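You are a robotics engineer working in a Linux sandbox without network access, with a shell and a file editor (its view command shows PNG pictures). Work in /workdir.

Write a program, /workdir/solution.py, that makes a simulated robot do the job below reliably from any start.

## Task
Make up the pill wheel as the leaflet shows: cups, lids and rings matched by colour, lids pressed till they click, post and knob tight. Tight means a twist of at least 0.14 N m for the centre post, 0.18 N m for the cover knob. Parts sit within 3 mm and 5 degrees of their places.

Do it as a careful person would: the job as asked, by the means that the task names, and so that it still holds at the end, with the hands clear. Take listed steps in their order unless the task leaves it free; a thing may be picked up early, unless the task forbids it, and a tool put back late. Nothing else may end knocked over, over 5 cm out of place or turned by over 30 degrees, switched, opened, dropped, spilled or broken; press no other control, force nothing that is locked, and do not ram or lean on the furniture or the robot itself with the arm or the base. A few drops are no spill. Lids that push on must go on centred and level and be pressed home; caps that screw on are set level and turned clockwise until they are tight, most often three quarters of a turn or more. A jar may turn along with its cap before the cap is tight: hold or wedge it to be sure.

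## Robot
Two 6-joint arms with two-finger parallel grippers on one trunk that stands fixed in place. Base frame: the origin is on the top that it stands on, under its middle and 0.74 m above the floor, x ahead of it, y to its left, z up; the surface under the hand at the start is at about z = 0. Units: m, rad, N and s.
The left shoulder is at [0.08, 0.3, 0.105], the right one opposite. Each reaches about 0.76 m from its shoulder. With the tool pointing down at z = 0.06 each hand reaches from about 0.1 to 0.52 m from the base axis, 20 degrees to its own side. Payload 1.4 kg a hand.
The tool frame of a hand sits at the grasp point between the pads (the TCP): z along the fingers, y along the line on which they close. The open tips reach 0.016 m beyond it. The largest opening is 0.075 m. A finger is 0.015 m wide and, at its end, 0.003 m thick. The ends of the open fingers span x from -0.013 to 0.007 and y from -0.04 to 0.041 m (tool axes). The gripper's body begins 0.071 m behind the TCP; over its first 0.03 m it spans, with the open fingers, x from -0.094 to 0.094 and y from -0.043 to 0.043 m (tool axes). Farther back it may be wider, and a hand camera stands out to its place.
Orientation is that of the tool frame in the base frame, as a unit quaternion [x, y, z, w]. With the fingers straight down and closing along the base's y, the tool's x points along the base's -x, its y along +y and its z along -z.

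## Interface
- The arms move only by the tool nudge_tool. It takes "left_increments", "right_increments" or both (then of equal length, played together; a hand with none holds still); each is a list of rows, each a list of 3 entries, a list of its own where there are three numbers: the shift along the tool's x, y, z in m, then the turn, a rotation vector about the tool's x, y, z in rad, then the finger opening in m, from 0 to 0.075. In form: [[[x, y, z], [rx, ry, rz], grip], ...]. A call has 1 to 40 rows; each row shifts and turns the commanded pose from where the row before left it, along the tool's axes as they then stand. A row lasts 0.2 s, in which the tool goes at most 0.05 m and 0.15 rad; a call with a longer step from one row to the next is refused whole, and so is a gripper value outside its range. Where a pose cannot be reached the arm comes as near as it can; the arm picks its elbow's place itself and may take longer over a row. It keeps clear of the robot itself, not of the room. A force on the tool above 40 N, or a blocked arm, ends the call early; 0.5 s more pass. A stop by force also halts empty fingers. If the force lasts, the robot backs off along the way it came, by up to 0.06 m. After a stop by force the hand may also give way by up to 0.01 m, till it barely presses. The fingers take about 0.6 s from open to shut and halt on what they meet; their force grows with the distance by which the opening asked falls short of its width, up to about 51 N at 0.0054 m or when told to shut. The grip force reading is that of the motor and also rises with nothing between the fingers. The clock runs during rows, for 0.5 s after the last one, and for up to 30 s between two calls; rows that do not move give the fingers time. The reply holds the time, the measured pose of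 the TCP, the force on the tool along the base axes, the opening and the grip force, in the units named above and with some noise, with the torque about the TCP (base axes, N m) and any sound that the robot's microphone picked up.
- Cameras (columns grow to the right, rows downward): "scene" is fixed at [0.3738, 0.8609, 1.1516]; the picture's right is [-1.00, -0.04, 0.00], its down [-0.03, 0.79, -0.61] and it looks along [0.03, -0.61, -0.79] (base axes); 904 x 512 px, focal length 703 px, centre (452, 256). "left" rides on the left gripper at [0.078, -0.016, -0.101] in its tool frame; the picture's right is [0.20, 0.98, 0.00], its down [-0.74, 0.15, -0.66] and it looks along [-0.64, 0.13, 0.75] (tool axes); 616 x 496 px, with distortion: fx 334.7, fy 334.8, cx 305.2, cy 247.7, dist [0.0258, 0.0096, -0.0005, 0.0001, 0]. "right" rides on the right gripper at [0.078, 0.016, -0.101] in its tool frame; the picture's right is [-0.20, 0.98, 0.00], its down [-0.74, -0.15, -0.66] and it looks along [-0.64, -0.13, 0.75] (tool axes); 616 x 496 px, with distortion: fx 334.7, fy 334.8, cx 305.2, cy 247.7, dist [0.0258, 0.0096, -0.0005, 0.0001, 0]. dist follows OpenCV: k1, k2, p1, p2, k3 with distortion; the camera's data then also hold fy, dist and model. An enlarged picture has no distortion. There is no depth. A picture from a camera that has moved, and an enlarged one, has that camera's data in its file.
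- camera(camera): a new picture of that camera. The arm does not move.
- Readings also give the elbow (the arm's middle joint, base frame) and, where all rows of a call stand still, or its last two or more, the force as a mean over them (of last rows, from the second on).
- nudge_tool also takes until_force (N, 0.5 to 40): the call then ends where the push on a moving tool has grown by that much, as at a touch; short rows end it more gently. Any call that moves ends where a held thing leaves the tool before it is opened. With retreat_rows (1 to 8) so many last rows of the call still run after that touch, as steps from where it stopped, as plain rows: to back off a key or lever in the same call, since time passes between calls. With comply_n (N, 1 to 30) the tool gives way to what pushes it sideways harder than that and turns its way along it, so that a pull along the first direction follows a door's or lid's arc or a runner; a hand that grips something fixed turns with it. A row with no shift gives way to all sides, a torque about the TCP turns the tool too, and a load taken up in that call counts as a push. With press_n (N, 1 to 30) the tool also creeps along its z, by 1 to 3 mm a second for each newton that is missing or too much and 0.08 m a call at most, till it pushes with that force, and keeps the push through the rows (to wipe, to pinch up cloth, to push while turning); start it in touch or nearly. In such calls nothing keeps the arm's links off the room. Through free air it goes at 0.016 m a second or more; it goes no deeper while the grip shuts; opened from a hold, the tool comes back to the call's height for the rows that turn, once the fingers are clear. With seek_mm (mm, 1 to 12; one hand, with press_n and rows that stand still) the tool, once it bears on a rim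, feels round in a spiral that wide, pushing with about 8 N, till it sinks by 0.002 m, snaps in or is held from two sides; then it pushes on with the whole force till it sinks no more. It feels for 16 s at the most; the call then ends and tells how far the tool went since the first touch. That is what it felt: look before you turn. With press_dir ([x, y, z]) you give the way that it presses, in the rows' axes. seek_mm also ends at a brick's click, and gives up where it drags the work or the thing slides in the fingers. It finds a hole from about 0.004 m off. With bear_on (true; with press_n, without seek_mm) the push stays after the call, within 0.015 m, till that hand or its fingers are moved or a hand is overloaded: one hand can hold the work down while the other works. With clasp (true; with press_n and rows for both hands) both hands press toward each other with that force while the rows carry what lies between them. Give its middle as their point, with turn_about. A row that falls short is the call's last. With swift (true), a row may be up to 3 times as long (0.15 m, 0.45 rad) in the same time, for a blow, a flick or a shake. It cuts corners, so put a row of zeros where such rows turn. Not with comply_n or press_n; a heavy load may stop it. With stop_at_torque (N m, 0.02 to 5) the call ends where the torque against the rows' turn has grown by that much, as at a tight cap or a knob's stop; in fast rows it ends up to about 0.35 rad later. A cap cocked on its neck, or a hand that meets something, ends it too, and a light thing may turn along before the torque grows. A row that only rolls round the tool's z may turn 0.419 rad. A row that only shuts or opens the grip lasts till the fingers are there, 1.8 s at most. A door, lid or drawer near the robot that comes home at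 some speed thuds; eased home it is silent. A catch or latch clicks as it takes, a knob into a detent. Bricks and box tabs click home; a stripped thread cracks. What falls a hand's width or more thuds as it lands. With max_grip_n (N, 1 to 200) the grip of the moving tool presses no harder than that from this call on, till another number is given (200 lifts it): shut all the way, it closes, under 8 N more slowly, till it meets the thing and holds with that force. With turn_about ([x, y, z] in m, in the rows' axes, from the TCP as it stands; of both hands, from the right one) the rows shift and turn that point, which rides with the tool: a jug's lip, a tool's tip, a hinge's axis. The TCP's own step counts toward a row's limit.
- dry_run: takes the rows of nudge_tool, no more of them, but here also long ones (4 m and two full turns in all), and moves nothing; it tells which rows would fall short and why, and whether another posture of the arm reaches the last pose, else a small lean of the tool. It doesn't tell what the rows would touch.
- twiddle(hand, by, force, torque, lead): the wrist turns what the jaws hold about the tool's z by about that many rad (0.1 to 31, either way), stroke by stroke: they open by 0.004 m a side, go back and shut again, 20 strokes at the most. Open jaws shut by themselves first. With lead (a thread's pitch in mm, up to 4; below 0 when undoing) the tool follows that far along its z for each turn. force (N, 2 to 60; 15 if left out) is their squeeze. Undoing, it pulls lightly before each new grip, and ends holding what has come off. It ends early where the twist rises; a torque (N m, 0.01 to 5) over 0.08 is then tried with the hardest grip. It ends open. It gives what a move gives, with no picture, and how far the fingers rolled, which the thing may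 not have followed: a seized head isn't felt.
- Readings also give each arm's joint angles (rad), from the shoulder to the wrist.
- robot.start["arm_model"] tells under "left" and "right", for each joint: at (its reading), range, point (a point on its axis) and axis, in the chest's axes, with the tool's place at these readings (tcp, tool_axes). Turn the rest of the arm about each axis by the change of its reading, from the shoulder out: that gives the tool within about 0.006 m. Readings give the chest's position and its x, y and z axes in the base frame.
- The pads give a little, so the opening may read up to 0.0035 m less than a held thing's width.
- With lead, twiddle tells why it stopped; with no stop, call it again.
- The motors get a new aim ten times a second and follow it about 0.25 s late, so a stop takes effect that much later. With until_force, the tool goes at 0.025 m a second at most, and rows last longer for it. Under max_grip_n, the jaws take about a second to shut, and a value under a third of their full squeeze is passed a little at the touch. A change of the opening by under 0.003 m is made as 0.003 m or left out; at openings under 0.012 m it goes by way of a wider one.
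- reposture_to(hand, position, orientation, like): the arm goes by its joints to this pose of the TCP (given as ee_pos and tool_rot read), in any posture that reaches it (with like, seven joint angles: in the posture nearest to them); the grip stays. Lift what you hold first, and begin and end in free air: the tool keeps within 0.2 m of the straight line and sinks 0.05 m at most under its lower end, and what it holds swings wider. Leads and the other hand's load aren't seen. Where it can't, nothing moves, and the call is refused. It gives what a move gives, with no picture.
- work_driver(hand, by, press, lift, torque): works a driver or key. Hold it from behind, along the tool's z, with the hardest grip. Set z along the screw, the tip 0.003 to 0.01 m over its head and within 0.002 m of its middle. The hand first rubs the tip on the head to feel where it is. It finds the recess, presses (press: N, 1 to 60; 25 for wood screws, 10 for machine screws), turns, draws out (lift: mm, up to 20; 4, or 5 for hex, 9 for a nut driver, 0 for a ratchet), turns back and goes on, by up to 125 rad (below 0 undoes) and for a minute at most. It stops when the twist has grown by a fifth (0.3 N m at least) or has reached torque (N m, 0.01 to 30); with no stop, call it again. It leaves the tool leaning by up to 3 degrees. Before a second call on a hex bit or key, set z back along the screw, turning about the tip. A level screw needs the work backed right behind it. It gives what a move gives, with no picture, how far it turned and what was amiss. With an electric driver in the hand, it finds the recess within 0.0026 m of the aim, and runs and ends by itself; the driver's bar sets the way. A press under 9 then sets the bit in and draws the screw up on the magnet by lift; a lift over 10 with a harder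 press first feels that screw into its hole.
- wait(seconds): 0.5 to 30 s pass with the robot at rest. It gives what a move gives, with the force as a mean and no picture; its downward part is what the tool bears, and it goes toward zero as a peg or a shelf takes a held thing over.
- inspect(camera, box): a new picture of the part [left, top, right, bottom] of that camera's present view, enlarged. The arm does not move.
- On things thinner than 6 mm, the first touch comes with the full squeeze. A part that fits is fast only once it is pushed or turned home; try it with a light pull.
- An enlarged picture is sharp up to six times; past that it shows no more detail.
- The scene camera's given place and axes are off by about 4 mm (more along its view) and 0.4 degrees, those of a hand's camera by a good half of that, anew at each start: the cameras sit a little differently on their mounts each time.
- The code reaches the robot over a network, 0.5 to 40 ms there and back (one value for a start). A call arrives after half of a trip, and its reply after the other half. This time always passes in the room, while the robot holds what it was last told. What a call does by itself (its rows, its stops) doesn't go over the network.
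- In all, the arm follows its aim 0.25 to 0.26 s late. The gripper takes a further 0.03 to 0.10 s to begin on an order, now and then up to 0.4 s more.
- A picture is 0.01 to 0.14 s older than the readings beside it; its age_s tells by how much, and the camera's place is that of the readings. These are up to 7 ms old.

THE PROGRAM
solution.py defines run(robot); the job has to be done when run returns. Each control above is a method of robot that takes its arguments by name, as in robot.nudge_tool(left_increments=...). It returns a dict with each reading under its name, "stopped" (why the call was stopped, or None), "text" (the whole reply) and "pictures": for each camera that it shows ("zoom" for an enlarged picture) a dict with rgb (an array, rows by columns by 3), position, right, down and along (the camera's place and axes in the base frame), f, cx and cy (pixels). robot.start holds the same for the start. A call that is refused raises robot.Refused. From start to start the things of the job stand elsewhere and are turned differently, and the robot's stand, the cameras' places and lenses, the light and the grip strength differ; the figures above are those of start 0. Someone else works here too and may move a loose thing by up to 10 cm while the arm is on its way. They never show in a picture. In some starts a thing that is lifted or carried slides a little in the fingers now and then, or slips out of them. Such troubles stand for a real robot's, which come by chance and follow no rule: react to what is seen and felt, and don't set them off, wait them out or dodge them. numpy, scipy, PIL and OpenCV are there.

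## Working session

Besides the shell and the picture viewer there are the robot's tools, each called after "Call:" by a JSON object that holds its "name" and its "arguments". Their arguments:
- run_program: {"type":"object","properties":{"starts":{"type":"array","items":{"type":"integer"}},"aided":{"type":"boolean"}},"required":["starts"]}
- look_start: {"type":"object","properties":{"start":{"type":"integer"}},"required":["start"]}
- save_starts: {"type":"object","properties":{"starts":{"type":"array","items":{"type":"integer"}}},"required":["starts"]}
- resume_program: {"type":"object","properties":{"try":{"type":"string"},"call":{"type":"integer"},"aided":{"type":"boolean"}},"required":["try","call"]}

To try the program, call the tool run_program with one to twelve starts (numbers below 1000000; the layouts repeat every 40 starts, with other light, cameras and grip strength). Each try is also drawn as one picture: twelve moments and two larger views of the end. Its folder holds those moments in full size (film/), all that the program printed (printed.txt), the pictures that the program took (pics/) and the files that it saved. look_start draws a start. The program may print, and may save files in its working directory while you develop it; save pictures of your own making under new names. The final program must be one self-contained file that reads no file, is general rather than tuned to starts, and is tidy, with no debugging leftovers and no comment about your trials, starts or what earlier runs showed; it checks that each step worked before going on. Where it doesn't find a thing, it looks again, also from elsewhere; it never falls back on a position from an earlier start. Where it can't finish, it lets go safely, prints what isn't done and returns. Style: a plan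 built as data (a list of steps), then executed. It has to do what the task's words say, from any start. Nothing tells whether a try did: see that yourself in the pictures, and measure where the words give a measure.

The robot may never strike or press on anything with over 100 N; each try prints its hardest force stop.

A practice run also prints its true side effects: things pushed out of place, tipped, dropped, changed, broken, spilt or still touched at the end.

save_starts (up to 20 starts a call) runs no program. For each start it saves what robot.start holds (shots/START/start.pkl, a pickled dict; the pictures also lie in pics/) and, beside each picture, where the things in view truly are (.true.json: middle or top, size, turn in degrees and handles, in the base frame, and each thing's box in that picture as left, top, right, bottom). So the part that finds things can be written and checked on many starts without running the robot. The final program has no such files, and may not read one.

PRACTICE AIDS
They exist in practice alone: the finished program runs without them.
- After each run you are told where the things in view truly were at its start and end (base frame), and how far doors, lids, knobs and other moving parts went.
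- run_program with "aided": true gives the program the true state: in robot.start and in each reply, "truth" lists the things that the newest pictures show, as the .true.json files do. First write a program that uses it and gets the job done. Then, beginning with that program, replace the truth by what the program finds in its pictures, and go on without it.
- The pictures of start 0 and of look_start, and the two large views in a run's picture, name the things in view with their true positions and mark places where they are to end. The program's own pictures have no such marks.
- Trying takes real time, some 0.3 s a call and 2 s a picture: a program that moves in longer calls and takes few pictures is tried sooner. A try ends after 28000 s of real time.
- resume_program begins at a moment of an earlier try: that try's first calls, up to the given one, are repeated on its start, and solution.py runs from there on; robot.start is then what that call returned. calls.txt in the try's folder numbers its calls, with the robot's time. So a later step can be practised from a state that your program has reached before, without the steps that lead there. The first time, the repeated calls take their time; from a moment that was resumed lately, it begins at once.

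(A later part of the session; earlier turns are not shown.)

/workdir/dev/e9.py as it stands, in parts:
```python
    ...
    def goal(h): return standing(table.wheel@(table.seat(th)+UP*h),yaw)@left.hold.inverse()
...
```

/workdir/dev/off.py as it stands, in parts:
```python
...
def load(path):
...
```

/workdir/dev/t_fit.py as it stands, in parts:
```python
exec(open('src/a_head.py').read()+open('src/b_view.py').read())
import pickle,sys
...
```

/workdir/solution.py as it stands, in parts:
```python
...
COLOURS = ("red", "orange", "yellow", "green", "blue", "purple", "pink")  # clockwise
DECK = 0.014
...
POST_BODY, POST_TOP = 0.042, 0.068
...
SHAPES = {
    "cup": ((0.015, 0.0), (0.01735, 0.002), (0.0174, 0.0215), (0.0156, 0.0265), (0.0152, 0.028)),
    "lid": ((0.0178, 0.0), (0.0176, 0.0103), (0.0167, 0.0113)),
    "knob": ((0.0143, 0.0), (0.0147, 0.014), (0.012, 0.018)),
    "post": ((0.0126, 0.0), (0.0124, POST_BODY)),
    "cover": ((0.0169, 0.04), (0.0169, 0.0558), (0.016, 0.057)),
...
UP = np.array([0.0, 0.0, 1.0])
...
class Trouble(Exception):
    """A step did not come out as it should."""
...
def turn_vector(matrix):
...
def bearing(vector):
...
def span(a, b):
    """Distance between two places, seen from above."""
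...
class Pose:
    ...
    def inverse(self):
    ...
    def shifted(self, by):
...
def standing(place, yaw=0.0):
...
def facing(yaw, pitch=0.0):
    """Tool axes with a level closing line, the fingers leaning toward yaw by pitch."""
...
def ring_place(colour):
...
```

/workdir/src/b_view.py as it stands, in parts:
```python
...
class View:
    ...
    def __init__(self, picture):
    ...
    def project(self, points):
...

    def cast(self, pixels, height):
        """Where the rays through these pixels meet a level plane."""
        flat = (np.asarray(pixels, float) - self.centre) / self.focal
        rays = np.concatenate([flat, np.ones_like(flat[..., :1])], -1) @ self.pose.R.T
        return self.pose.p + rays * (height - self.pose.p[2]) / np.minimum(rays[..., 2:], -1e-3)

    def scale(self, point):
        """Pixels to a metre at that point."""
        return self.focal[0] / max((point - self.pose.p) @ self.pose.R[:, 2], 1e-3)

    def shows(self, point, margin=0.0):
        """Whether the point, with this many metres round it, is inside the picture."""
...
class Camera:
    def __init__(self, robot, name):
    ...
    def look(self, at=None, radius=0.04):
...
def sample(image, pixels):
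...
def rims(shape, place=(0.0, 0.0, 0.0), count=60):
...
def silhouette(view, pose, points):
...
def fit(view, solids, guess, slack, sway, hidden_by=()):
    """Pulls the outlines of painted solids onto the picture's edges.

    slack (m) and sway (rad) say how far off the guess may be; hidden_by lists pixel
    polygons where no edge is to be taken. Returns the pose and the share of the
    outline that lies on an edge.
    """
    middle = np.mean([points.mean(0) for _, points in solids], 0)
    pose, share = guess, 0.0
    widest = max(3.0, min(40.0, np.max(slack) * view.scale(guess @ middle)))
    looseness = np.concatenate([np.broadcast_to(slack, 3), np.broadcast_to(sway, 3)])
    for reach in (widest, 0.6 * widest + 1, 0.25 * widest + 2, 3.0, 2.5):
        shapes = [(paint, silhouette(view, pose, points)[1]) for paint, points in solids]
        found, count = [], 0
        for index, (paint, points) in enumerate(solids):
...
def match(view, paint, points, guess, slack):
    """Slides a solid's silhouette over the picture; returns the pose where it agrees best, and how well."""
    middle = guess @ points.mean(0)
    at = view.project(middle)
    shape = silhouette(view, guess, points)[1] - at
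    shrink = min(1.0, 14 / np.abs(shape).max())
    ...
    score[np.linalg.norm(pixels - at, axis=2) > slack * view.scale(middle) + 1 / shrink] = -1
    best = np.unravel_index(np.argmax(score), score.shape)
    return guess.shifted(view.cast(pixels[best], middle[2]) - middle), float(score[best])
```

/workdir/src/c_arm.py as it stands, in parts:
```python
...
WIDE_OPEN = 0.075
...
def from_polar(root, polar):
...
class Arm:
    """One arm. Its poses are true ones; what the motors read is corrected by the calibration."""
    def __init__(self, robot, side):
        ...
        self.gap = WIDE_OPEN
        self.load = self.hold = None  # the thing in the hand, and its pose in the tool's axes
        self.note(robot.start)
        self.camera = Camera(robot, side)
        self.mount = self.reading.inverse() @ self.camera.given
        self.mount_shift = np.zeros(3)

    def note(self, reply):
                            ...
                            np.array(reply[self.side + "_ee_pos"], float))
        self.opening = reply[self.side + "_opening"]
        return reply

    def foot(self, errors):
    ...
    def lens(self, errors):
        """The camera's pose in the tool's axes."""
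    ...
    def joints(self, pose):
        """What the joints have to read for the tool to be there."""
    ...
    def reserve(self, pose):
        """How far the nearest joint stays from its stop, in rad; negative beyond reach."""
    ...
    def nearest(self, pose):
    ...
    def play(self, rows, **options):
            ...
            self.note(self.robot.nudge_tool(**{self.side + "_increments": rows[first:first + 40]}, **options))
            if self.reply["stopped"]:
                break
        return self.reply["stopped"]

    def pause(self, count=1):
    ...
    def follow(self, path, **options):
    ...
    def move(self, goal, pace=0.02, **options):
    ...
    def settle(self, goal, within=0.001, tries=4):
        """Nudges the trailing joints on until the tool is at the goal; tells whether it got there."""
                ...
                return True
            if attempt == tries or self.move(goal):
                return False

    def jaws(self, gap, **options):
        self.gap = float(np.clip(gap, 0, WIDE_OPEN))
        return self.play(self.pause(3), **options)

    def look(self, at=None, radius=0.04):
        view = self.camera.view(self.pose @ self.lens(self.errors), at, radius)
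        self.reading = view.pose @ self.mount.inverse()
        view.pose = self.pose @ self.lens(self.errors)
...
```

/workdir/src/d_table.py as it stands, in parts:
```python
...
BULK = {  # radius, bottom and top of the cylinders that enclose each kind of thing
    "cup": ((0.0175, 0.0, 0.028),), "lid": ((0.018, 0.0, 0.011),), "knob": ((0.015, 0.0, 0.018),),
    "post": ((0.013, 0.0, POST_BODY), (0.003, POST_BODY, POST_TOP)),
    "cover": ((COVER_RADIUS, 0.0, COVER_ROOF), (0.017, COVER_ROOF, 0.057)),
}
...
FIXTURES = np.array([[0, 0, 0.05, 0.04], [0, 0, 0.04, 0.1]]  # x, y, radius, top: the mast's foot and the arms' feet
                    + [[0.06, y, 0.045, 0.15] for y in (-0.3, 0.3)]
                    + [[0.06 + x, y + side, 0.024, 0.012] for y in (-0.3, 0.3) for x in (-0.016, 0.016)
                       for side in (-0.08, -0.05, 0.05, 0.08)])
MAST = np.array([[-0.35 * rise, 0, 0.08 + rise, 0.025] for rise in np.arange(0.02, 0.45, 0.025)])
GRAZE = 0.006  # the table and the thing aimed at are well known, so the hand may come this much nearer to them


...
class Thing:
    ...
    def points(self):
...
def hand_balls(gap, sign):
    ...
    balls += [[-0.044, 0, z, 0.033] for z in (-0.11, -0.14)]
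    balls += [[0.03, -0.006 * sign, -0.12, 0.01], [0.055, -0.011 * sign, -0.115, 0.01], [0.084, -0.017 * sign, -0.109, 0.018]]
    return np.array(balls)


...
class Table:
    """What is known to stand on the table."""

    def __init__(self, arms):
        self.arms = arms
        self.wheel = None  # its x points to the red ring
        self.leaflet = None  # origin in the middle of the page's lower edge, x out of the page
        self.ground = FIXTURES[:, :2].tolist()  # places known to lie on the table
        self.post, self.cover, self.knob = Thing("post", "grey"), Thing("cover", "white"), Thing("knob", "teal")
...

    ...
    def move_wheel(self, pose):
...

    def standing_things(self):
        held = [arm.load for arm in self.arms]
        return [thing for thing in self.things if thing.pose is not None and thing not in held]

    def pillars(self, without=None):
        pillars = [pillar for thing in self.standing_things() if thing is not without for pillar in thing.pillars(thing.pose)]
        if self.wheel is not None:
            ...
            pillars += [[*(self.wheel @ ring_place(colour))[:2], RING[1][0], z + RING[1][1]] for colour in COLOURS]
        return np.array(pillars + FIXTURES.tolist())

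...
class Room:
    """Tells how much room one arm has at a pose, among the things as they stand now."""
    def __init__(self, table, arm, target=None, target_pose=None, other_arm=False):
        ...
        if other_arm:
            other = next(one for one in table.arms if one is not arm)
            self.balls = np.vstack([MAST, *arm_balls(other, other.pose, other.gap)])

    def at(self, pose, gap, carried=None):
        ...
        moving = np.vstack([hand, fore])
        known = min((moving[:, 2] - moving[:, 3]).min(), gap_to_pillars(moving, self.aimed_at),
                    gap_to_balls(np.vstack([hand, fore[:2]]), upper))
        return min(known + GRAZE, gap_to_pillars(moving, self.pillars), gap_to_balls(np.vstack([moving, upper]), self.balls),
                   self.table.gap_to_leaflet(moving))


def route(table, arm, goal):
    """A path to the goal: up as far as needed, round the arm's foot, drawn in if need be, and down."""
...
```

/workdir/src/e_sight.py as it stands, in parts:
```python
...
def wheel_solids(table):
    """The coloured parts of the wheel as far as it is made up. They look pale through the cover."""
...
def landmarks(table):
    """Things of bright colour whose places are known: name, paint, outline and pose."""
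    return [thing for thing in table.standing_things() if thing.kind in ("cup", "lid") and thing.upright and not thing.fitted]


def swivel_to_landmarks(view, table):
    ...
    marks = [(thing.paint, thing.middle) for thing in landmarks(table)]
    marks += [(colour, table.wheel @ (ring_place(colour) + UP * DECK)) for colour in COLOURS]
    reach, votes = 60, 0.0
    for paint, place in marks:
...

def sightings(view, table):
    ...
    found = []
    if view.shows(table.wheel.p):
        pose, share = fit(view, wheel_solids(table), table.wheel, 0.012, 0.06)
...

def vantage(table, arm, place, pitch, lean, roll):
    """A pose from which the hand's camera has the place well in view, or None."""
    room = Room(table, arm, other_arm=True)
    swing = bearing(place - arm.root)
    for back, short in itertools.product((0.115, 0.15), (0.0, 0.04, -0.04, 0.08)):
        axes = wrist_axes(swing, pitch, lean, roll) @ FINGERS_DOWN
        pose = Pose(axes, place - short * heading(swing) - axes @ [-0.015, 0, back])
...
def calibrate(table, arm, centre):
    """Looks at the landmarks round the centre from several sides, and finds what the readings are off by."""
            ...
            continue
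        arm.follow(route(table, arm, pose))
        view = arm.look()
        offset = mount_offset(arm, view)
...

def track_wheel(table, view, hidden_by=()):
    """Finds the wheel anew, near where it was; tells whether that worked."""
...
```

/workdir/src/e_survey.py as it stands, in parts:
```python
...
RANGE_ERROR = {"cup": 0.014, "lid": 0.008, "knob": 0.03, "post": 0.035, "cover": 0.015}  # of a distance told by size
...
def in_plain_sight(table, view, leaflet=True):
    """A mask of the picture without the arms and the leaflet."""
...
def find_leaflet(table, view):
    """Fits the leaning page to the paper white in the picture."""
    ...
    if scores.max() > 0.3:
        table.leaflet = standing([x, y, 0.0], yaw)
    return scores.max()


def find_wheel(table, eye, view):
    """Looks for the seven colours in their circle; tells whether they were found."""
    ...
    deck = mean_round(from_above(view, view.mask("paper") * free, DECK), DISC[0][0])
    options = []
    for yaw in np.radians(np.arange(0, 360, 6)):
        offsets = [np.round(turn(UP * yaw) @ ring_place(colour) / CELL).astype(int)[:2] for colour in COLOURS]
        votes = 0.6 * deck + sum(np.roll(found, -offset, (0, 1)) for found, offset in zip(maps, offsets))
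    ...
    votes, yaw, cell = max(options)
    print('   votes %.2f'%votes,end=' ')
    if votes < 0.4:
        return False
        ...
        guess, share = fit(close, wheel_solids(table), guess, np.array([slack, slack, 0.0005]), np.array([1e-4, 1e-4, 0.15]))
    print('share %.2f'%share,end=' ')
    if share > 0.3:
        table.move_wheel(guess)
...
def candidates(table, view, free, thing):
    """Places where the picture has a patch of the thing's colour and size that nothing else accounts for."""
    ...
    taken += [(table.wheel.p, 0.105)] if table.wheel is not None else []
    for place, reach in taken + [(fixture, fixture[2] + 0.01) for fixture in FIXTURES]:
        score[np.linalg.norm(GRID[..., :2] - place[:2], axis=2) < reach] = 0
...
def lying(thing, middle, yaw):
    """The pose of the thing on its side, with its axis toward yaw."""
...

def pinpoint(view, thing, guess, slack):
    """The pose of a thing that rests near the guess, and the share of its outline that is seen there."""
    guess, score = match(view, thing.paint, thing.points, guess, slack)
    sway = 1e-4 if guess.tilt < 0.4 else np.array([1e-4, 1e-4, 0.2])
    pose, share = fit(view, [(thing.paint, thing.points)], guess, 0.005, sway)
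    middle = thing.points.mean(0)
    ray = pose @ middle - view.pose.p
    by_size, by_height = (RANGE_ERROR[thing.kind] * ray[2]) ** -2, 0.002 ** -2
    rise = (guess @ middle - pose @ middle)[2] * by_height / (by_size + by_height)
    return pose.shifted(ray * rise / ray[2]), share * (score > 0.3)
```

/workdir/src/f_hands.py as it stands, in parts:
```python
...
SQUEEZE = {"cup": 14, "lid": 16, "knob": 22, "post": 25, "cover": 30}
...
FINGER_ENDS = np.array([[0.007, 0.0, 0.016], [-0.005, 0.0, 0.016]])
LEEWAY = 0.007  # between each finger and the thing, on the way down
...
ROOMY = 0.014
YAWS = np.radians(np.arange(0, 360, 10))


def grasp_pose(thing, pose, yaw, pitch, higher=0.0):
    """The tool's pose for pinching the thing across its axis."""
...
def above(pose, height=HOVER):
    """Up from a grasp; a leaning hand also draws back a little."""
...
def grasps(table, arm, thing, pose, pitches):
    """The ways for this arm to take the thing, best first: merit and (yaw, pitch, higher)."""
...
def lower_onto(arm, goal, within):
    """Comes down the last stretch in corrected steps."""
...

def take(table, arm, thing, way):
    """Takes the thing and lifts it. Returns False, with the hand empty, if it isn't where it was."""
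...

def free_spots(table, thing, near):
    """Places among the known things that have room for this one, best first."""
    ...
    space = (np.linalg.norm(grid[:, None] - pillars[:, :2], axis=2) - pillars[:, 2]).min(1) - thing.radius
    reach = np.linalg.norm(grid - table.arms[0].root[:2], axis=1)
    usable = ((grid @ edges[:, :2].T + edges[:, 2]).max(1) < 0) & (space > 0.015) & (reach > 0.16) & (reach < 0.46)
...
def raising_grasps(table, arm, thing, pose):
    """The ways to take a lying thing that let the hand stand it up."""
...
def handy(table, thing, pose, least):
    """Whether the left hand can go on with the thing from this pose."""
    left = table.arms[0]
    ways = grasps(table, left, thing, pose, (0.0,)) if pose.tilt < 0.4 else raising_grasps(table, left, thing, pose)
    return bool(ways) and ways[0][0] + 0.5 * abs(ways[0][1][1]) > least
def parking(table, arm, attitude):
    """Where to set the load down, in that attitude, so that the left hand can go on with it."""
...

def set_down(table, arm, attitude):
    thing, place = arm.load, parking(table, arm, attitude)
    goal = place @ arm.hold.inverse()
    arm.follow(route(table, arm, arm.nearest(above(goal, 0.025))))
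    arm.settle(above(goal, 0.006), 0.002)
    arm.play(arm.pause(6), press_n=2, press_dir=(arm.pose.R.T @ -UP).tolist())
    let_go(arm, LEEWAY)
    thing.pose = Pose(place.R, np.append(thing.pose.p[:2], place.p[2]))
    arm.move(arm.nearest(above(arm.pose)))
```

```bash
cd /workdir && git mv -k src/e_sight.py src/f_sight.py 2>/dev/null; [ -f src/e_sight.py ] && mv src/e_sight.py src/f_sight.py; mv src/f_hands.py src/g_hands.py; python - <<'E'
def edit(p,*pairs):
    s=open(p).read()
    for a,b in pairs:
        assert a in s,(p,a)
        s=s.replace(a,b)
    open(p,'w').write(s)
def cut(p,start,end,new):
    s=open(p).read(); a=s.index(start); b=s.index(end,a) if end else len(s); open(p,'w').write(s[:a]+new+s[b:])

# ---- view
cut('src/b_view.py','    best = np.unravel_index(np.argmax(score), score.shape)',None,'''    best = np.unravel_index(np.argmax(score), score.shape)
    shift = view.pose.R[:, :2] @ (pixels[best] - at) / view.scale(middle)
    ray = (middle + shift - view.pose.p) / np.linalg.norm(middle + shift - view.pose.p)
    return guess.shifted(shift + ray * np.clip(shift[2] / max(-ray[2], 0.1), -slack, slack)), float(score[best])


''')
cut('src/b_view.py','    def cast(self','    def scale(self','')
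edit('src/b_view.py',('''    slack (m) and sway (rad) say how far off the guess may be; hidden_by lists pixel
    polygons where no edge is to be taken. Returns the pose and the share of the
    outline that lies on an edge.
''','''    slack (m) and sway (rad) say how far off the guess may be; hidden_by lists pixel
    polygons where no edge is to be taken. Returns the pose and the share of the
    outline that lies on an edge.
'''))

# ---- arm
edit('src/c_arm.py',('''        self.load = self.hold = None  # the thing in the hand, and its pose in the tool's axes
''','''        self.load = self.hold = None  # the thing in the hand, and its pose in the tool's axes
        self.hold_as_seen = None
        self.clicked = False
'''),('''        self.opening = reply[self.side + "_opening"]
        return reply
''','''        self.opening = reply[self.side + "_opening"]
'''),('''            if self.reply["stopped"]:
                break
        return self.reply["stopped"]
''','''            self.clicked |= any(sound in self.reply["text"] for sound in ("snap", "click"))
            if self.reply["stopped"]:
                if "seek_mm" in options or "stop_at_torque" in options and "torque" in self.reply["stopped"]:
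                    return True
                raise Trouble(f"the {self.side} arm {self.reply['stopped']}")
        return False
'''),('''            if attempt == tries or self.move(goal):
                return False
''','''            if attempt < tries:
                self.move(goal)
        return False

    def press(self, force, rows=8, **options):
        """Creeps straight down until it pushes with that force."""
        return self.play(self.pause(rows), press_n=force, press_dir=(self.pose.R.T @ -UP).tolist(), **options)
'''),('''        return self.play(self.pause(3), **options)
''','''        self.play(self.pause(3), **options)

    def grips(self, thing):
        return abs(self.opening + 0.001 - thing.width) < 0.003
'''))

# ---- table
edit('src/d_table.py',('[0.084, -0.017 * sign, -0.109, 0.018]]','[0.084, -0.017 * sign, -0.109, 0.021]]'),
('GRAZE = 0.006  # the table and the thing aimed at are well known, so the hand may come this much nearer to them\n',''),
('''        return min(known + GRAZE, gap_to_pillars''','''        return min(3 * known + 0.006, gap_to_pillars'''),
('''        known = min((moving[:, 2]''','''        # The table, the thing aimed at and the arm itself are well known, so the hand may come nearer to them.
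        known = min((moving[:, 2]'''),
('''    def __init__(self, arms):
        self.arms = arms
''','''    def __init__(self, robot):
        self.left, self.right = self.arms = Arm(robot, "left"), Arm(robot, "right")
        self.scene = Camera(robot, "scene")
'''),
('''    def pillars(self, without=None):
''','''    def missing(self):
        return [thing for thing in self.things if thing.pose is None]

    def other(self, arm):
        return self.right if arm is self.left else self.left

    @property
    def fixtures(self):
        """The robot's own feet, where the calibration has found them to stand."""
        return FIXTURES + np.append(self.left.errors[6:8], (0, 0))

    def pillars(self, without=None):
'''),('return np.array(pillars + FIXTURES.tolist())','return np.array(pillars + self.fixtures.tolist())'),
('''            other = next(one for one in table.arms if one is not arm)
''','''            other = table.other(arm)
'''),
('''    options = []
    for tucked, height in itertools.product((1.0, 0.32, 0.24, 0.18), (0.07, 0.095, 0.12, 0.145, 0.17, 0.2)):
''','''    hanging = 0.016 if carried is None else max(pose.p[2] - (pose @ carried)[:, 2].min() for pose in (arm.pose, goal))
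    lowest = hanging + (POST_TOP + 0.02 if table.missing() else 0.05)
    options = []
    for tucked, height in itertools.product((1.0, 0.32, 0.24, 0.18), np.arange(lowest, 0.22, 0.02)):
'''))
s=open('src/d_table.py').read()+'''def travel(table, arm, goal):
    """Takes the hand to the goal, or as near as it reaches, with the other arm out of the way."""
    park(table, table.other(arm))
    arm.follow(route(table, arm, arm.nearest(goal)))


def park(table, arm):
    room = Room(table, arm)
    berths = [from_polar(arm.root, [swing * arm.sign, 0.2, 0.15, 0, 0, 0]) for swing in (1.5, 1.9, 1.0)]
    berth = max(berths, key=lambda pose: min(room.at(pose, WIDE_OPEN), 0.05))
    if span(arm.pose.p, berth.p) > 0.06:
        arm.follow(route(table, arm, berth))


'''
open('src/d_table.py','w').write(s)

# ---- survey
edit('src/e_survey.py',("    print('   votes %.2f'%votes,end=' ')\n",""),("    print('share %.2f'%share,end=' ')\n",""),('''        table.leaflet = standing([x, y, 0.0], yaw)
    return scores.max()
''','''        table.leaflet = standing([x, y, 0.0], yaw)
'''),("for fixture in FIXTURES]","for fixture in table.fixtures]"))
cut('src/e_survey.py','def pinpoint(',None,'''def pinpoint(view, thing, guess, slack):
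    """The pose of a thing that rests near the guess, and the share of its outline that is seen there."""
    pose, score = match(view, thing.paint, thing.points, guess, slack)
    sway = 1e-4 if guess.tilt < 0.4 else np.array([1e-4, 1e-4, 0.2])
    pose, share = fit(view, [(thing.paint, thing.points)], pose, 0.005, sway)
    middle = thing.points.mean(0)
    distance = np.linalg.norm(pose @ middle - view.pose.p)
    ray, back = (pose @ middle - view.pose.p) / distance, guess @ middle - pose @ middle
    # The distance is told by the thing's size, by the height at which it rests, and by the guess.
    shifts = (0.0, back[2] / min(ray[2], -0.05), back @ ray)
    spreads = np.array([RANGE_ERROR[thing.kind] * distance, 0.002 / ray[2], slack / 2])
    return pose.shifted(ray * np.average(shifts, weights=spreads ** -2)), share * (score > 0.3)


def stud_shown(view, pose):
    """How much a thin rod stands out where the post's stud would be."""
    rod = view.project(pose @ np.outer(np.linspace(POST_BODY + 0.008, POST_TOP - 0.002, 12), UP))
    across = (rod[-1] - rod[0])[::-1] * [1, -1] / (np.linalg.norm(rod[-1] - rod[0]) + 1e-6) * view.scale(pose.p)
    profile = sample(view.tone, rod[:, None] + np.outer(np.linspace(-0.006, 0.006, 13), across)).mean(0)
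    return np.linalg.norm(profile[4:9, None] - profile[[0, -1]], axis=2).min(1).max()


def looks_hollow(view, pose, top):
    inner = view.project(pose @ rims(((0.004, top), (0.007, top), (0.01, top))))
    rim = view.project(pose @ rims(((0.0142, top),)))
    return np.median(sample(view.val, inner)) < 0.85 * np.median(sample(view.val, rim))


def readings(view, thing, place):
    """The ways in which the patch at this place could be the thing: how well each fits, and the pose."""
    pose, share = pinpoint(view, thing, standing(place), 0.03 if thing.kind == "cover" else 0.018)
    if thing.kind in ("cup", "lid"):
        hollow = looks_hollow(view, pose, SHAPES[thing.kind][-1][1])
        return [(share - 0.25 * (hollow != (thing.kind == "cup")), pose)]
    if thing.kind != "post":
        return [(share, pose)]
    found = [(share, pose)]
    for yaw in np.radians(np.arange(0, 180, 22.5)):
        pose, share = pinpoint(view, thing, lying(thing, place, yaw), 0.018)
        found += [(share, pose), (share, lying(thing, pose @ thing.points.mean(0), bearing(-pose.R[:, 2])))]
    return sorted(((share - 0.3 + 2 * min(stud_shown(view, pose), 0.15), pose) for share, pose in found), key=lambda pair: -pair[0])


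def survey(table, eye):
    """Takes a picture and finds in it what is missing, or no longer where it was."""
    view = eye.look()
    if table.wheel is None:
        find_wheel(table, eye, view)
    free = in_plain_sight(table, view)
    loose = [thing for thing in table.things if not thing.fitted and all(arm.load is not thing for arm in table.arms)]
    for thing in loose:
        places = candidates(table, view, free, thing)
        if thing.pose is not None:
            if any(span(place, thing.middle) < thing.radius + 0.004 for place in places) and thing is not table.cover:
                continue
            places = [place for place in places if 0.02 < span(place, thing.middle) < 0.14]
        for place in places:
            close = eye.look(place + thing.points.mean(0), 0.06 if thing is table.cover else 0.05)
            alike = [other for other in table.things if other.paint == thing.paint]
            (score, pose), seen = max(((readings(close, other, place)[0], other) for other in alike), key=lambda pair: pair[0][0])
            if score > 0.55 and seen in loose:
                seen.pose = pose
                table.ground.append(pose.p[:2].tolist())
                if seen is thing:
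                    break


''')

# ---- sight
edit('src/f_sight.py',('''    marks += [(colour, table.wheel @ (ring_place(colour) + UP * DECK)) for colour in COLOURS]
''','''    if table.wheel is not None:
        marks += [(colour, table.wheel @ (ring_place(colour) + UP * DECK)) for colour in COLOURS]
'''),('    if view.shows(table.wheel.p):','    if table.wheel is not None and view.shows(table.wheel.p):'),
('"""Things of bright colour whose places are known: name, paint, outline and pose."""','"""Loose things of bright colour whose places are known."""'),
('        arm.follow(route(table, arm, pose))\n','        travel(table, arm, pose)\n'),
('''    room = Room(table, arm, other_arm=True)
    swing = bearing(place - arm.root)
    for back, short in itertools.product((0.115, 0.15), (0.0, 0.04, -0.04, 0.08)):
''','''    room = Room(table, arm)
    swing = bearing(place - arm.root)
    for back, short in itertools.product(distances, (0.0, 0.04, -0.04, 0.08)):
'''),('def vantage(table, arm, place, pitch, lean, roll):','def vantage(table, arm, place, pitch, lean, roll, distances=(0.115, 0.15)):'))
cut('src/f_sight.py','def track_wheel',None,'''def lookouts(table, place, rolls, distances):
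    """Arms and poses from which a hand's camera sees the place."""
    for arm in sorted(table.arms, key=lambda arm: span(arm.root, place) - 0.15 * arm.sign):
        for roll in rolls if arm.calibrated else ():
            poses = (vantage(table, arm, place, pitch, 0.0, roll, distances) for pitch in (0.0, 0.3, 0.55, 0.8))
            pose = next((pose for pose in poses if pose is not None), None)
            if pose is not None:
                yield arm, pose


def search(table, found, near):
    """Looks round until found() holds: with the scene camera, then with the hands' cameras from place to place."""
    survey(table, table.scene)
    if found():
        return True
    for arm in table.arms:
        park(table, arm)
    survey(table, table.scene)
    places = [np.array([x, y, 0.0]) for x in (0.1, 0.3, 0.5, 0.68) for y in (-0.35, -0.12, 0.1, 0.32, 0.55)]
    for place in [near * [1, 1, 0]] + sorted(places, key=lambda place: span(place, near)):
        for arm, pose in itertools.islice(lookouts(table, place, (0.0, 0.8, -0.8), (0.16, 0.2, 0.25)), 2):
            if found():
                return True
            travel(table, arm, pose)
            survey(table, arm)
    return found()


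def examine_post(table):
    """Looks at the post from near by until it is plain whether it stands, or which way it lies."""
    post = table.post
    for arm, pose in lookouts(table, post.middle, (0.0, 0.8, -0.8), (0.11, 0.15)):
        travel(table, arm, pose)
        found = readings(arm.look(post.middle, 0.055), post, post.middle * [1, 1, 0])
        score, best = found[0]
        if score > 0.5 and all(score - other > 0.08 for other, rival in found if rival.R[:, 2] @ best.R[:, 2] < 0.5):
            post.pose = best
            return
        if score < 0.3:
            break
    table.lose(post)
    raise Trouble("the post is not where it was")


def track_wheel(table, arm):
    """Finds the wheel anew in the hand's picture, near where it was; tells whether that worked."""
    view = arm.look()
    hidden = [] if arm.load is None else [silhouette(view, arm.pose @ arm.hold, arm.load.points)[1]]
    level = standing(table.wheel.p, bearing(table.wheel.R[:, 0]))
    pose, share = fit(view, wheel_solids(table), level, 0.008, np.array([0.008, 0.008, 0.08]), hidden)
    if share > 0.3:
        table.move_wheel(pose)
    return share > 0.3


def refind_wheel(table, arm):
    """Finds the wheel after it has been moved."""
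    if not any(find_wheel(table, eye, eye.look()) for eye in (arm, table.scene)):
        table.lose_wheel()
        raise Trouble("the wheel is not where it was")


''')
edit('src/d_table.py',('''    def standing_things(self):
''','''    def lose(self, thing):
        self.last_seen, thing.pose = thing.pose.p, None

    def lose_wheel(self):
        self.last_seen, self.wheel = self.wheel.p, None

    def standing_things(self):
'''),('''        self.ground = FIXTURES''','''        self.last_seen = np.array([0.35, 0.15, 0.0])  # where a search begins
        self.ground = FIXTURES'''))

# ---- hands
cut('src/g_hands.py','def take(','def free_spots','''def seen_in_hand(arm):
    """The load's pose in the tool's axes as the camera has it, or None. It can only slide and rock between the pads."""
    thing = arm.load
    view = arm.look(arm.pose @ (arm.hold @ thing.points.mean(0)), 0.038)
    view.pose = arm.lens(arm.errors)
    pose, share = fit(view, [(thing.paint, thing.points)], arm.hold, np.array([0.003, 0.0005, 0.005]), np.array([0.005, 0.08, 0.005]))
    return pose if share > 0.45 else None


def check_hold(arm):
    """Notes how the load has slid since it was taken; tells whether it still sits well enough."""
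    if not arm.grips(arm.load):
        raise Trouble(f"the {arm.load} has slipped out")
    before, now = arm.hold_as_seen, seen_in_hand(arm)
    if before is None or now is None:
        return True
    slid = now @ before.inverse()
    shift, rocked = np.linalg.norm(slid @ arm.hold.p - arm.hold.p), np.linalg.norm(turn_vector(slid.R))
    if shift > 0.0012 or rocked > 0.03:
        arm.hold, arm.hold_as_seen = slid @ arm.hold, now
    return shift < 0.004 and rocked < 0.1


def take(table, arm, thing, way):
    """Takes the thing and lifts it a little."""
    arm.gap = thing.width + 2 * LEEWAY
    travel(table, arm, above(grasp_pose(thing, thing.pose, *way)))
    pose, share = pinpoint(arm.look(thing.middle, 0.045), thing, thing.pose, 0.018)
    if share < 0.45:
        table.lose(thing)
        raise Trouble(f"the {thing} is not where it was")
    thing.pose, goal = pose, grasp_pose(thing, pose, *way)
    if Room(table, arm, thing, pose).at(goal, arm.gap) < 0.0:
        raise Trouble(f"there is no room round the {thing}")
    lower_onto(arm, goal, 0.0012)
    if np.linalg.norm(arm.pose.p - goal.p) > 0.005:
        raise Trouble(f"the hand does not get down to the {thing}")
    arm.jaws(0, max_grip_n=SQUEEZE[thing.kind])
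    if not arm.grips(thing):
        raise Trouble(f"the fingers missed the {thing}")
    hold = arm.pose.inverse() @ thing.pose
    arm.load, arm.hold = thing, hold.shifted([0, -(hold @ thing.points.mean(0))[1], 0])
    arm.hold_as_seen = seen_in_hand(arm)
    arm.move(arm.nearest(above(arm.pose, 0.02)))


def let_go(arm, leeway):
    thing, arm.load = arm.load, None
    thing.pose = arm.pose @ arm.hold
    arm.jaws(thing.width + 2 * leeway)


''')
cut('src/g_hands.py','def set_down(',None,'''def set_down(table, arm, attitude):
    thing, place = arm.load, parking(table, arm, attitude)
    travel(table, arm, above(place @ arm.hold.inverse(), 0.025))
    check_hold(arm)
    arm.settle(arm.nearest(above(place @ arm.hold.inverse(), 0.006)), 0.002)
    arm.press(2)
    let_go(arm, LEEWAY)
    thing.pose = Pose(place.R, np.append(thing.pose.p[:2], place.p[2]))
    arm.move(arm.nearest(above(arm.pose)))


def next_move(table, thing):
    """Which arm takes the thing and how, and in what attitude it sets it down; None once it can go on the wheel."""
    def best(ways_of):
        return max(((worth, way, arm.sign) for arm in table.arms if arm.calibrated for worth, way in ways_of(arm)), default=None)

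    attitude = standing([0.0, 0.0, 0.0])
    if thing.upright and handy(table, thing, thing.pose, 0.65):
        return table.left, grasps(table, table.left, thing, thing.pose, (0.0,))[0][1], None
    choice = None if thing.upright else best(lambda arm: raising_grasps(table, arm, thing, thing.pose))
    if choice is None:
        choice = best(lambda arm: grasps(table, arm, thing, thing.pose, PITCHES))
        attitude = attitude if thing.upright else lying(thing, (0.0, 0.0), 0.0)
    if choice is None:
        raise Trouble(f"no hand can take the {thing}")
    _, way, sign = choice
    ready = thing.upright and sign > 0 and way[1] == 0.0
    return table.left if sign > 0 else table.right, way, None if ready else attitude


def bring(table, thing):
    """Gets the thing into the left hand, upright and held from straight above."""
    survey(table, table.scene)
    for _ in range(4):
        if thing is table.post:
            examine_post(table)
        arm, way, attitude = next_move(table, thing)
        take(table, arm, thing, way)
        if attitude is None:
            return
        set_down(table, arm, attitude)
    raise Trouble(f"the {thing} could not be brought within reach")


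''')
edit('src/g_hands.py',('YAWS = np.radians(np.arange(0, 360, 10))\n','YAWS = np.radians(np.arange(0, 360, 10))\nPITCHES = (0.0, -0.25, 0.15, 0.3, 0.45, 0.6, 0.7, 0.8, 0.9, 1.0, 1.1, 1.2)\n'),
('table.arms[0].root','table.left.root'),('''    left = table.arms[0]
''','''    left = table.left
'''))
open('src/h_fit.py','w').write('''# ---------------------------------------------------------------- fitting

# Heights over the seat: where a part first meets the wheel, and where it stops before it is turned or pressed home.
ENTRY = {"post": 0.011, "cup": 0.009, "lid": 0.0065, "cover": 0.026, "knob": 0.009}
REST = {"post": 0.005, "cup": 0.0, "lid": 0.0015, "cover": 0.0, "knob": 0.005}
TIGHT = {"post": 0.14, "knob": 0.18}
RELEASE = 0.004
STROKE_START, STROKE = 1.9, 3.8


def best_yaw(table, arm, thing, pose_at, gap):
    """The turn about the upright that leaves the hand most room and its joints most play."""
    room = Room(table, arm, thing)
    poses = [(pose_at(yaw), yaw) for yaw in YAWS]
    options = [(100 * min(room.at(pose, gap), 0.008) + 2 * min(arm.reserve(pose), 0.15) - 0.02 * abs(arm.joints(pose)[5]), yaw)
               for pose, yaw in poses if arm.reserve(pose) > 0.02 and room.at(pose, gap) > 0]
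    if not options:
        raise Trouble(f"the hand cannot reach the place for the {thing}")
    return max(options)[1]


def height_on_axis(table, arm, thing):
    """How far over its seat the camera sees a part that sits on the wheel; None if it isn't centred there."""
    seat = standing(table.wheel @ table.seat(thing))
    view = arm.look(seat @ thing.points.mean(0), 0.04)
    mates = [(paint, points) for paint, points in wheel_solids(table) if paint == thing.paint][:COLOURS.count(thing.paint) + (thing.kind == "lid")]
    hidden = [silhouette(view, table.wheel, points)[1] for _, points in mates]
    pose, share = fit(view, [(thing.paint, thing.points)], seat, np.array([0.0006, 0.0006, 0.006]), 1e-4, hidden)
    return pose.p[2] - seat.p[2] if share > 0.4 and span(pose.p, seat.p) < 0.0025 else None


def set_on(table, thing):
    """Lines the part in the left hand up with its seat and lowers it until it rests there."""
    arm, entry, rest = table.left, ENTRY[thing.kind], REST[thing.kind]

    def over_seat(height, yaw):
        return standing(table.wheel @ (table.seat(thing) + UP * height), yaw) @ arm.hold.inverse()

    def left_to_go():
        return ((arm.pose @ arm.hold).p[2] - (table.wheel @ table.seat(thing))[2] - rest) / (entry - rest)

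    for _ in range(3):
        yaw = best_yaw(table, arm, thing, lambda yaw: over_seat(rest, yaw), thing.width + 2 * RELEASE)
        travel(table, arm, over_seat(0.05, yaw))
        if not track_wheel(table, arm):
            refind_wheel(table, arm)
            continue
        if not check_hold(arm):
            raise Trouble(f"the {thing} has slid in the fingers")
        arm.settle(over_seat(entry + 0.008, yaw), 0.0012, tries=3)
        if not track_wheel(table, arm):
            continue
        arm.settle(over_seat(entry + 0.004, yaw), 0.0007, tries=6)
        arm.press(3)
        if left_to_go() > 0.45:
            arm.press(6, seek_mm=4)
        if left_to_go() < 0.6:
            return
    raise Trouble(f"the {thing} does not go into its place")


def leave(table, thing):
    """Lets go of a part that rests on its seat, and rises."""
    arm = table.left
    let_go(arm, RELEASE)
    thing.fitted = True
    table.move_wheel(table.wheel)
    arm.move(arm.nearest(above(arm.pose, 0.03)))


def place(table, thing):
    """Puts a part on its seat and checks that it sits there."""
    if thing.fitted:
        return
    bring(table, thing)
    table.left.clicked = False
    set_on(table, thing)
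    leave(table, thing)
    track_wheel(table, table.left)
    height = height_on_axis(table, table.left, thing)
    print("   height", thing, height)


def press_home(table, lid):
    """Presses the lid's middle with the shut fingertips until it clicks."""
    arm = table.left

    def over_lid(height, yaw):
        top = table.wheel @ (table.seat(lid) + UP * (BULK["lid"][0][2] + height))
        return Pose(facing(yaw), top - facing(yaw) @ FINGER_ENDS.mean(0))

    yaw = best_yaw(table, arm, lid, lambda yaw: over_lid(0.0, yaw), 0.0)
    if np.linalg.norm(turn_vector(facing(yaw).T @ arm.pose.R)) > 0.1 or span(arm.pose.p, lid.pose.p) > 0.01:
        travel(table, arm, over_lid(0.025, yaw))
    arm.jaws(0, max_grip_n=10)
    if not track_wheel(table, arm):
        refind_wheel(table, arm)
        raise Trouble("the wheel has been moved")
    arm.settle(over_lid(0.007, yaw), 0.001)
    for force in (16, 23, 30):
        arm.press(force)
        if arm.clicked:
            break
    arm.move(arm.nearest(above(arm.pose, 0.03)))
    if not arm.clicked:
        raise Trouble(f"the {lid} has not clicked")


def screw_tight(table, thing):
    """Turns the part clockwise, stroke by stroke, until two strokes in a row end at the twist that is needed."""
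    arm = table.left

    def on_axis(yaw):
        return grasp_pose(thing, standing(table.wheel @ (table.seat(thing) + UP * 0.0025)), yaw, 0.0)

    def arc(by, height=None):
        """Clockwise round the wheel's axis."""
        poses = [on_axis(yaw) for yaw in bearing(-arm.pose.R[:, 0]) - np.linspace(0, by, int(abs(by) / 0.12) + 2)[1:]]
        return [pose if height is None else pose.shifted(UP * (height - pose.p[2])) for pose in poses]

    stops = 0
    for _ in range(16):
        arm.follow(arc(arm.joints(arm.pose)[5] - STROKE_START))
        if not track_wheel(table, arm):
            raise Trouble("the wheel is not where it was")
        arm.settle(arc(0.0)[-1], 0.001, tries=3)
        arm.jaws(0, max_grip_n=45)
        if not arm.grips(thing):
            raise Trouble(f"the fingers missed the {thing}")
        stopped = arm.follow(arc(STROKE, arm.pose.p[2]), press_n=7, stop_at_torque=TIGHT[thing.kind] + 0.08)
        arm.press(1, rows=2)
        arm.jaws(thing.width + 2 * LEEWAY)
        stops = stops + 1 if stopped else 0
        if stops == 2:
            break
    arm.move(arm.nearest(above(arm.pose, 0.03)))
    track_wheel(table, arm)
    height = height_on_axis(table, arm, thing)
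    print("   height", thing, height)
    if stops < 2:
        raise Trouble(f"the {thing} is not tight")


''')
E
cat > src/i_plan.py <<'E'
# ---------------------------------------------------------------- the plan

def look_round(table, _):
    """Finds the leaflet, the wheel and the parts, first with the arms as they stand and then with them out of the way."""
    for arm in (table.right, table.left, None):
        find_leaflet(table, table.scene.look())
        if arm is not None:
            park(table, arm)
    survey(table, table.scene)


def calibrate_arm(table, arm):
    survey(table, table.scene)
    near = sorted((thing.middle for thing in landmarks(table)), key=lambda place: span(place, arm.root))[:6]
    if arm is table.left and table.wheel is not None:
        near = [table.wheel.p]
    if not near:
        raise Trouble(f"the {arm.side} arm has nothing to be calibrated on")
    calibrate(table, arm, np.median(near, axis=0))


def find_all(table, _):
    if not search(table, lambda: table.wheel is not None and not table.missing(), table.last_seen):
        raise Trouble("not found: " + ", ".join(map(str, table.missing() or ["the wheel"])))


def recover(table):
    """After a mishap: sets down what is still held, lifts the hands, and finds what has gone astray."""
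    for arm in table.arms:
        thing = arm.load
        if thing is not None:
            arm.jaws(0)
            if arm.grips(thing):
                arm.move(arm.nearest(above(arm.pose, 0.02)))
                set_down(table, arm, standing([0.0, 0.0, 0.0]) if (arm.pose @ arm.hold).tilt < 0.8 else lying(thing, (0.0, 0.0), 0.0))
            else:
                thing.pose, arm.load = arm.pose @ arm.hold, None
                table.lose(thing)
        if arm.opening < 0.04:
            arm.jaws(arm.opening + 2 * RELEASE)
        if arm.pose.p[2] < 0.11:
            arm.move(arm.nearest(above(arm.pose, 0.11 - arm.pose.p[2])))
    if table.left.calibrated and (table.wheel is None or table.missing()):
        find_all(table, None)


def carry_out(table, plan):
    for index, (action, subject, aim) in enumerate(plan):
        for attempt in range(5):
            try:
                if attempt:
                    recover(table)
                action(table, subject)
                break
            except Trouble as trouble:
                print(f"{aim}: {trouble}")
        else:
            return plan[index:]
    return []


def run(robot):
    table = Table(robot)
    cups, lids = table.cups.values(), table.lids.values()
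    undone = carry_out(table, [(look_round, None, "look round")]
                       + [(calibrate_arm, arm, f"calibrate the {arm.side} arm") for arm in table.arms]
                       + [(find_all, None, "find the parts")])
    if not undone:
        def nearest_first(things):
            return sorted(things, key=lambda thing: span(thing.pose.p, table.left.root))
        plan = [(place, table.post, "set the post on"), (screw_tight, table.post, "screw the post tight")]
        plan += [(place, cup, f"put the {cup} in") for cup in nearest_first(cups)]
        for lid in nearest_first(lids):
            plan += [(place, lid, f"set the {lid} on"), (press_home, lid, f"press the {lid} home")]
        plan += [(place, table.cover, "put the cover on"), (place, table.knob, "set the knob on"), (screw_tight, table.knob, "screw the knob tight")]
        undone = carry_out(table, plan)
    for arm in table.arms:
        park(table, arm)
    print("Not done: " + ", ".join(aim for _, _, aim in undone) if undone else "The pill wheel is made up.")
E
dev/build.sh && wc solution.py
```

```text
 1518  8817 71431 solution.py
```

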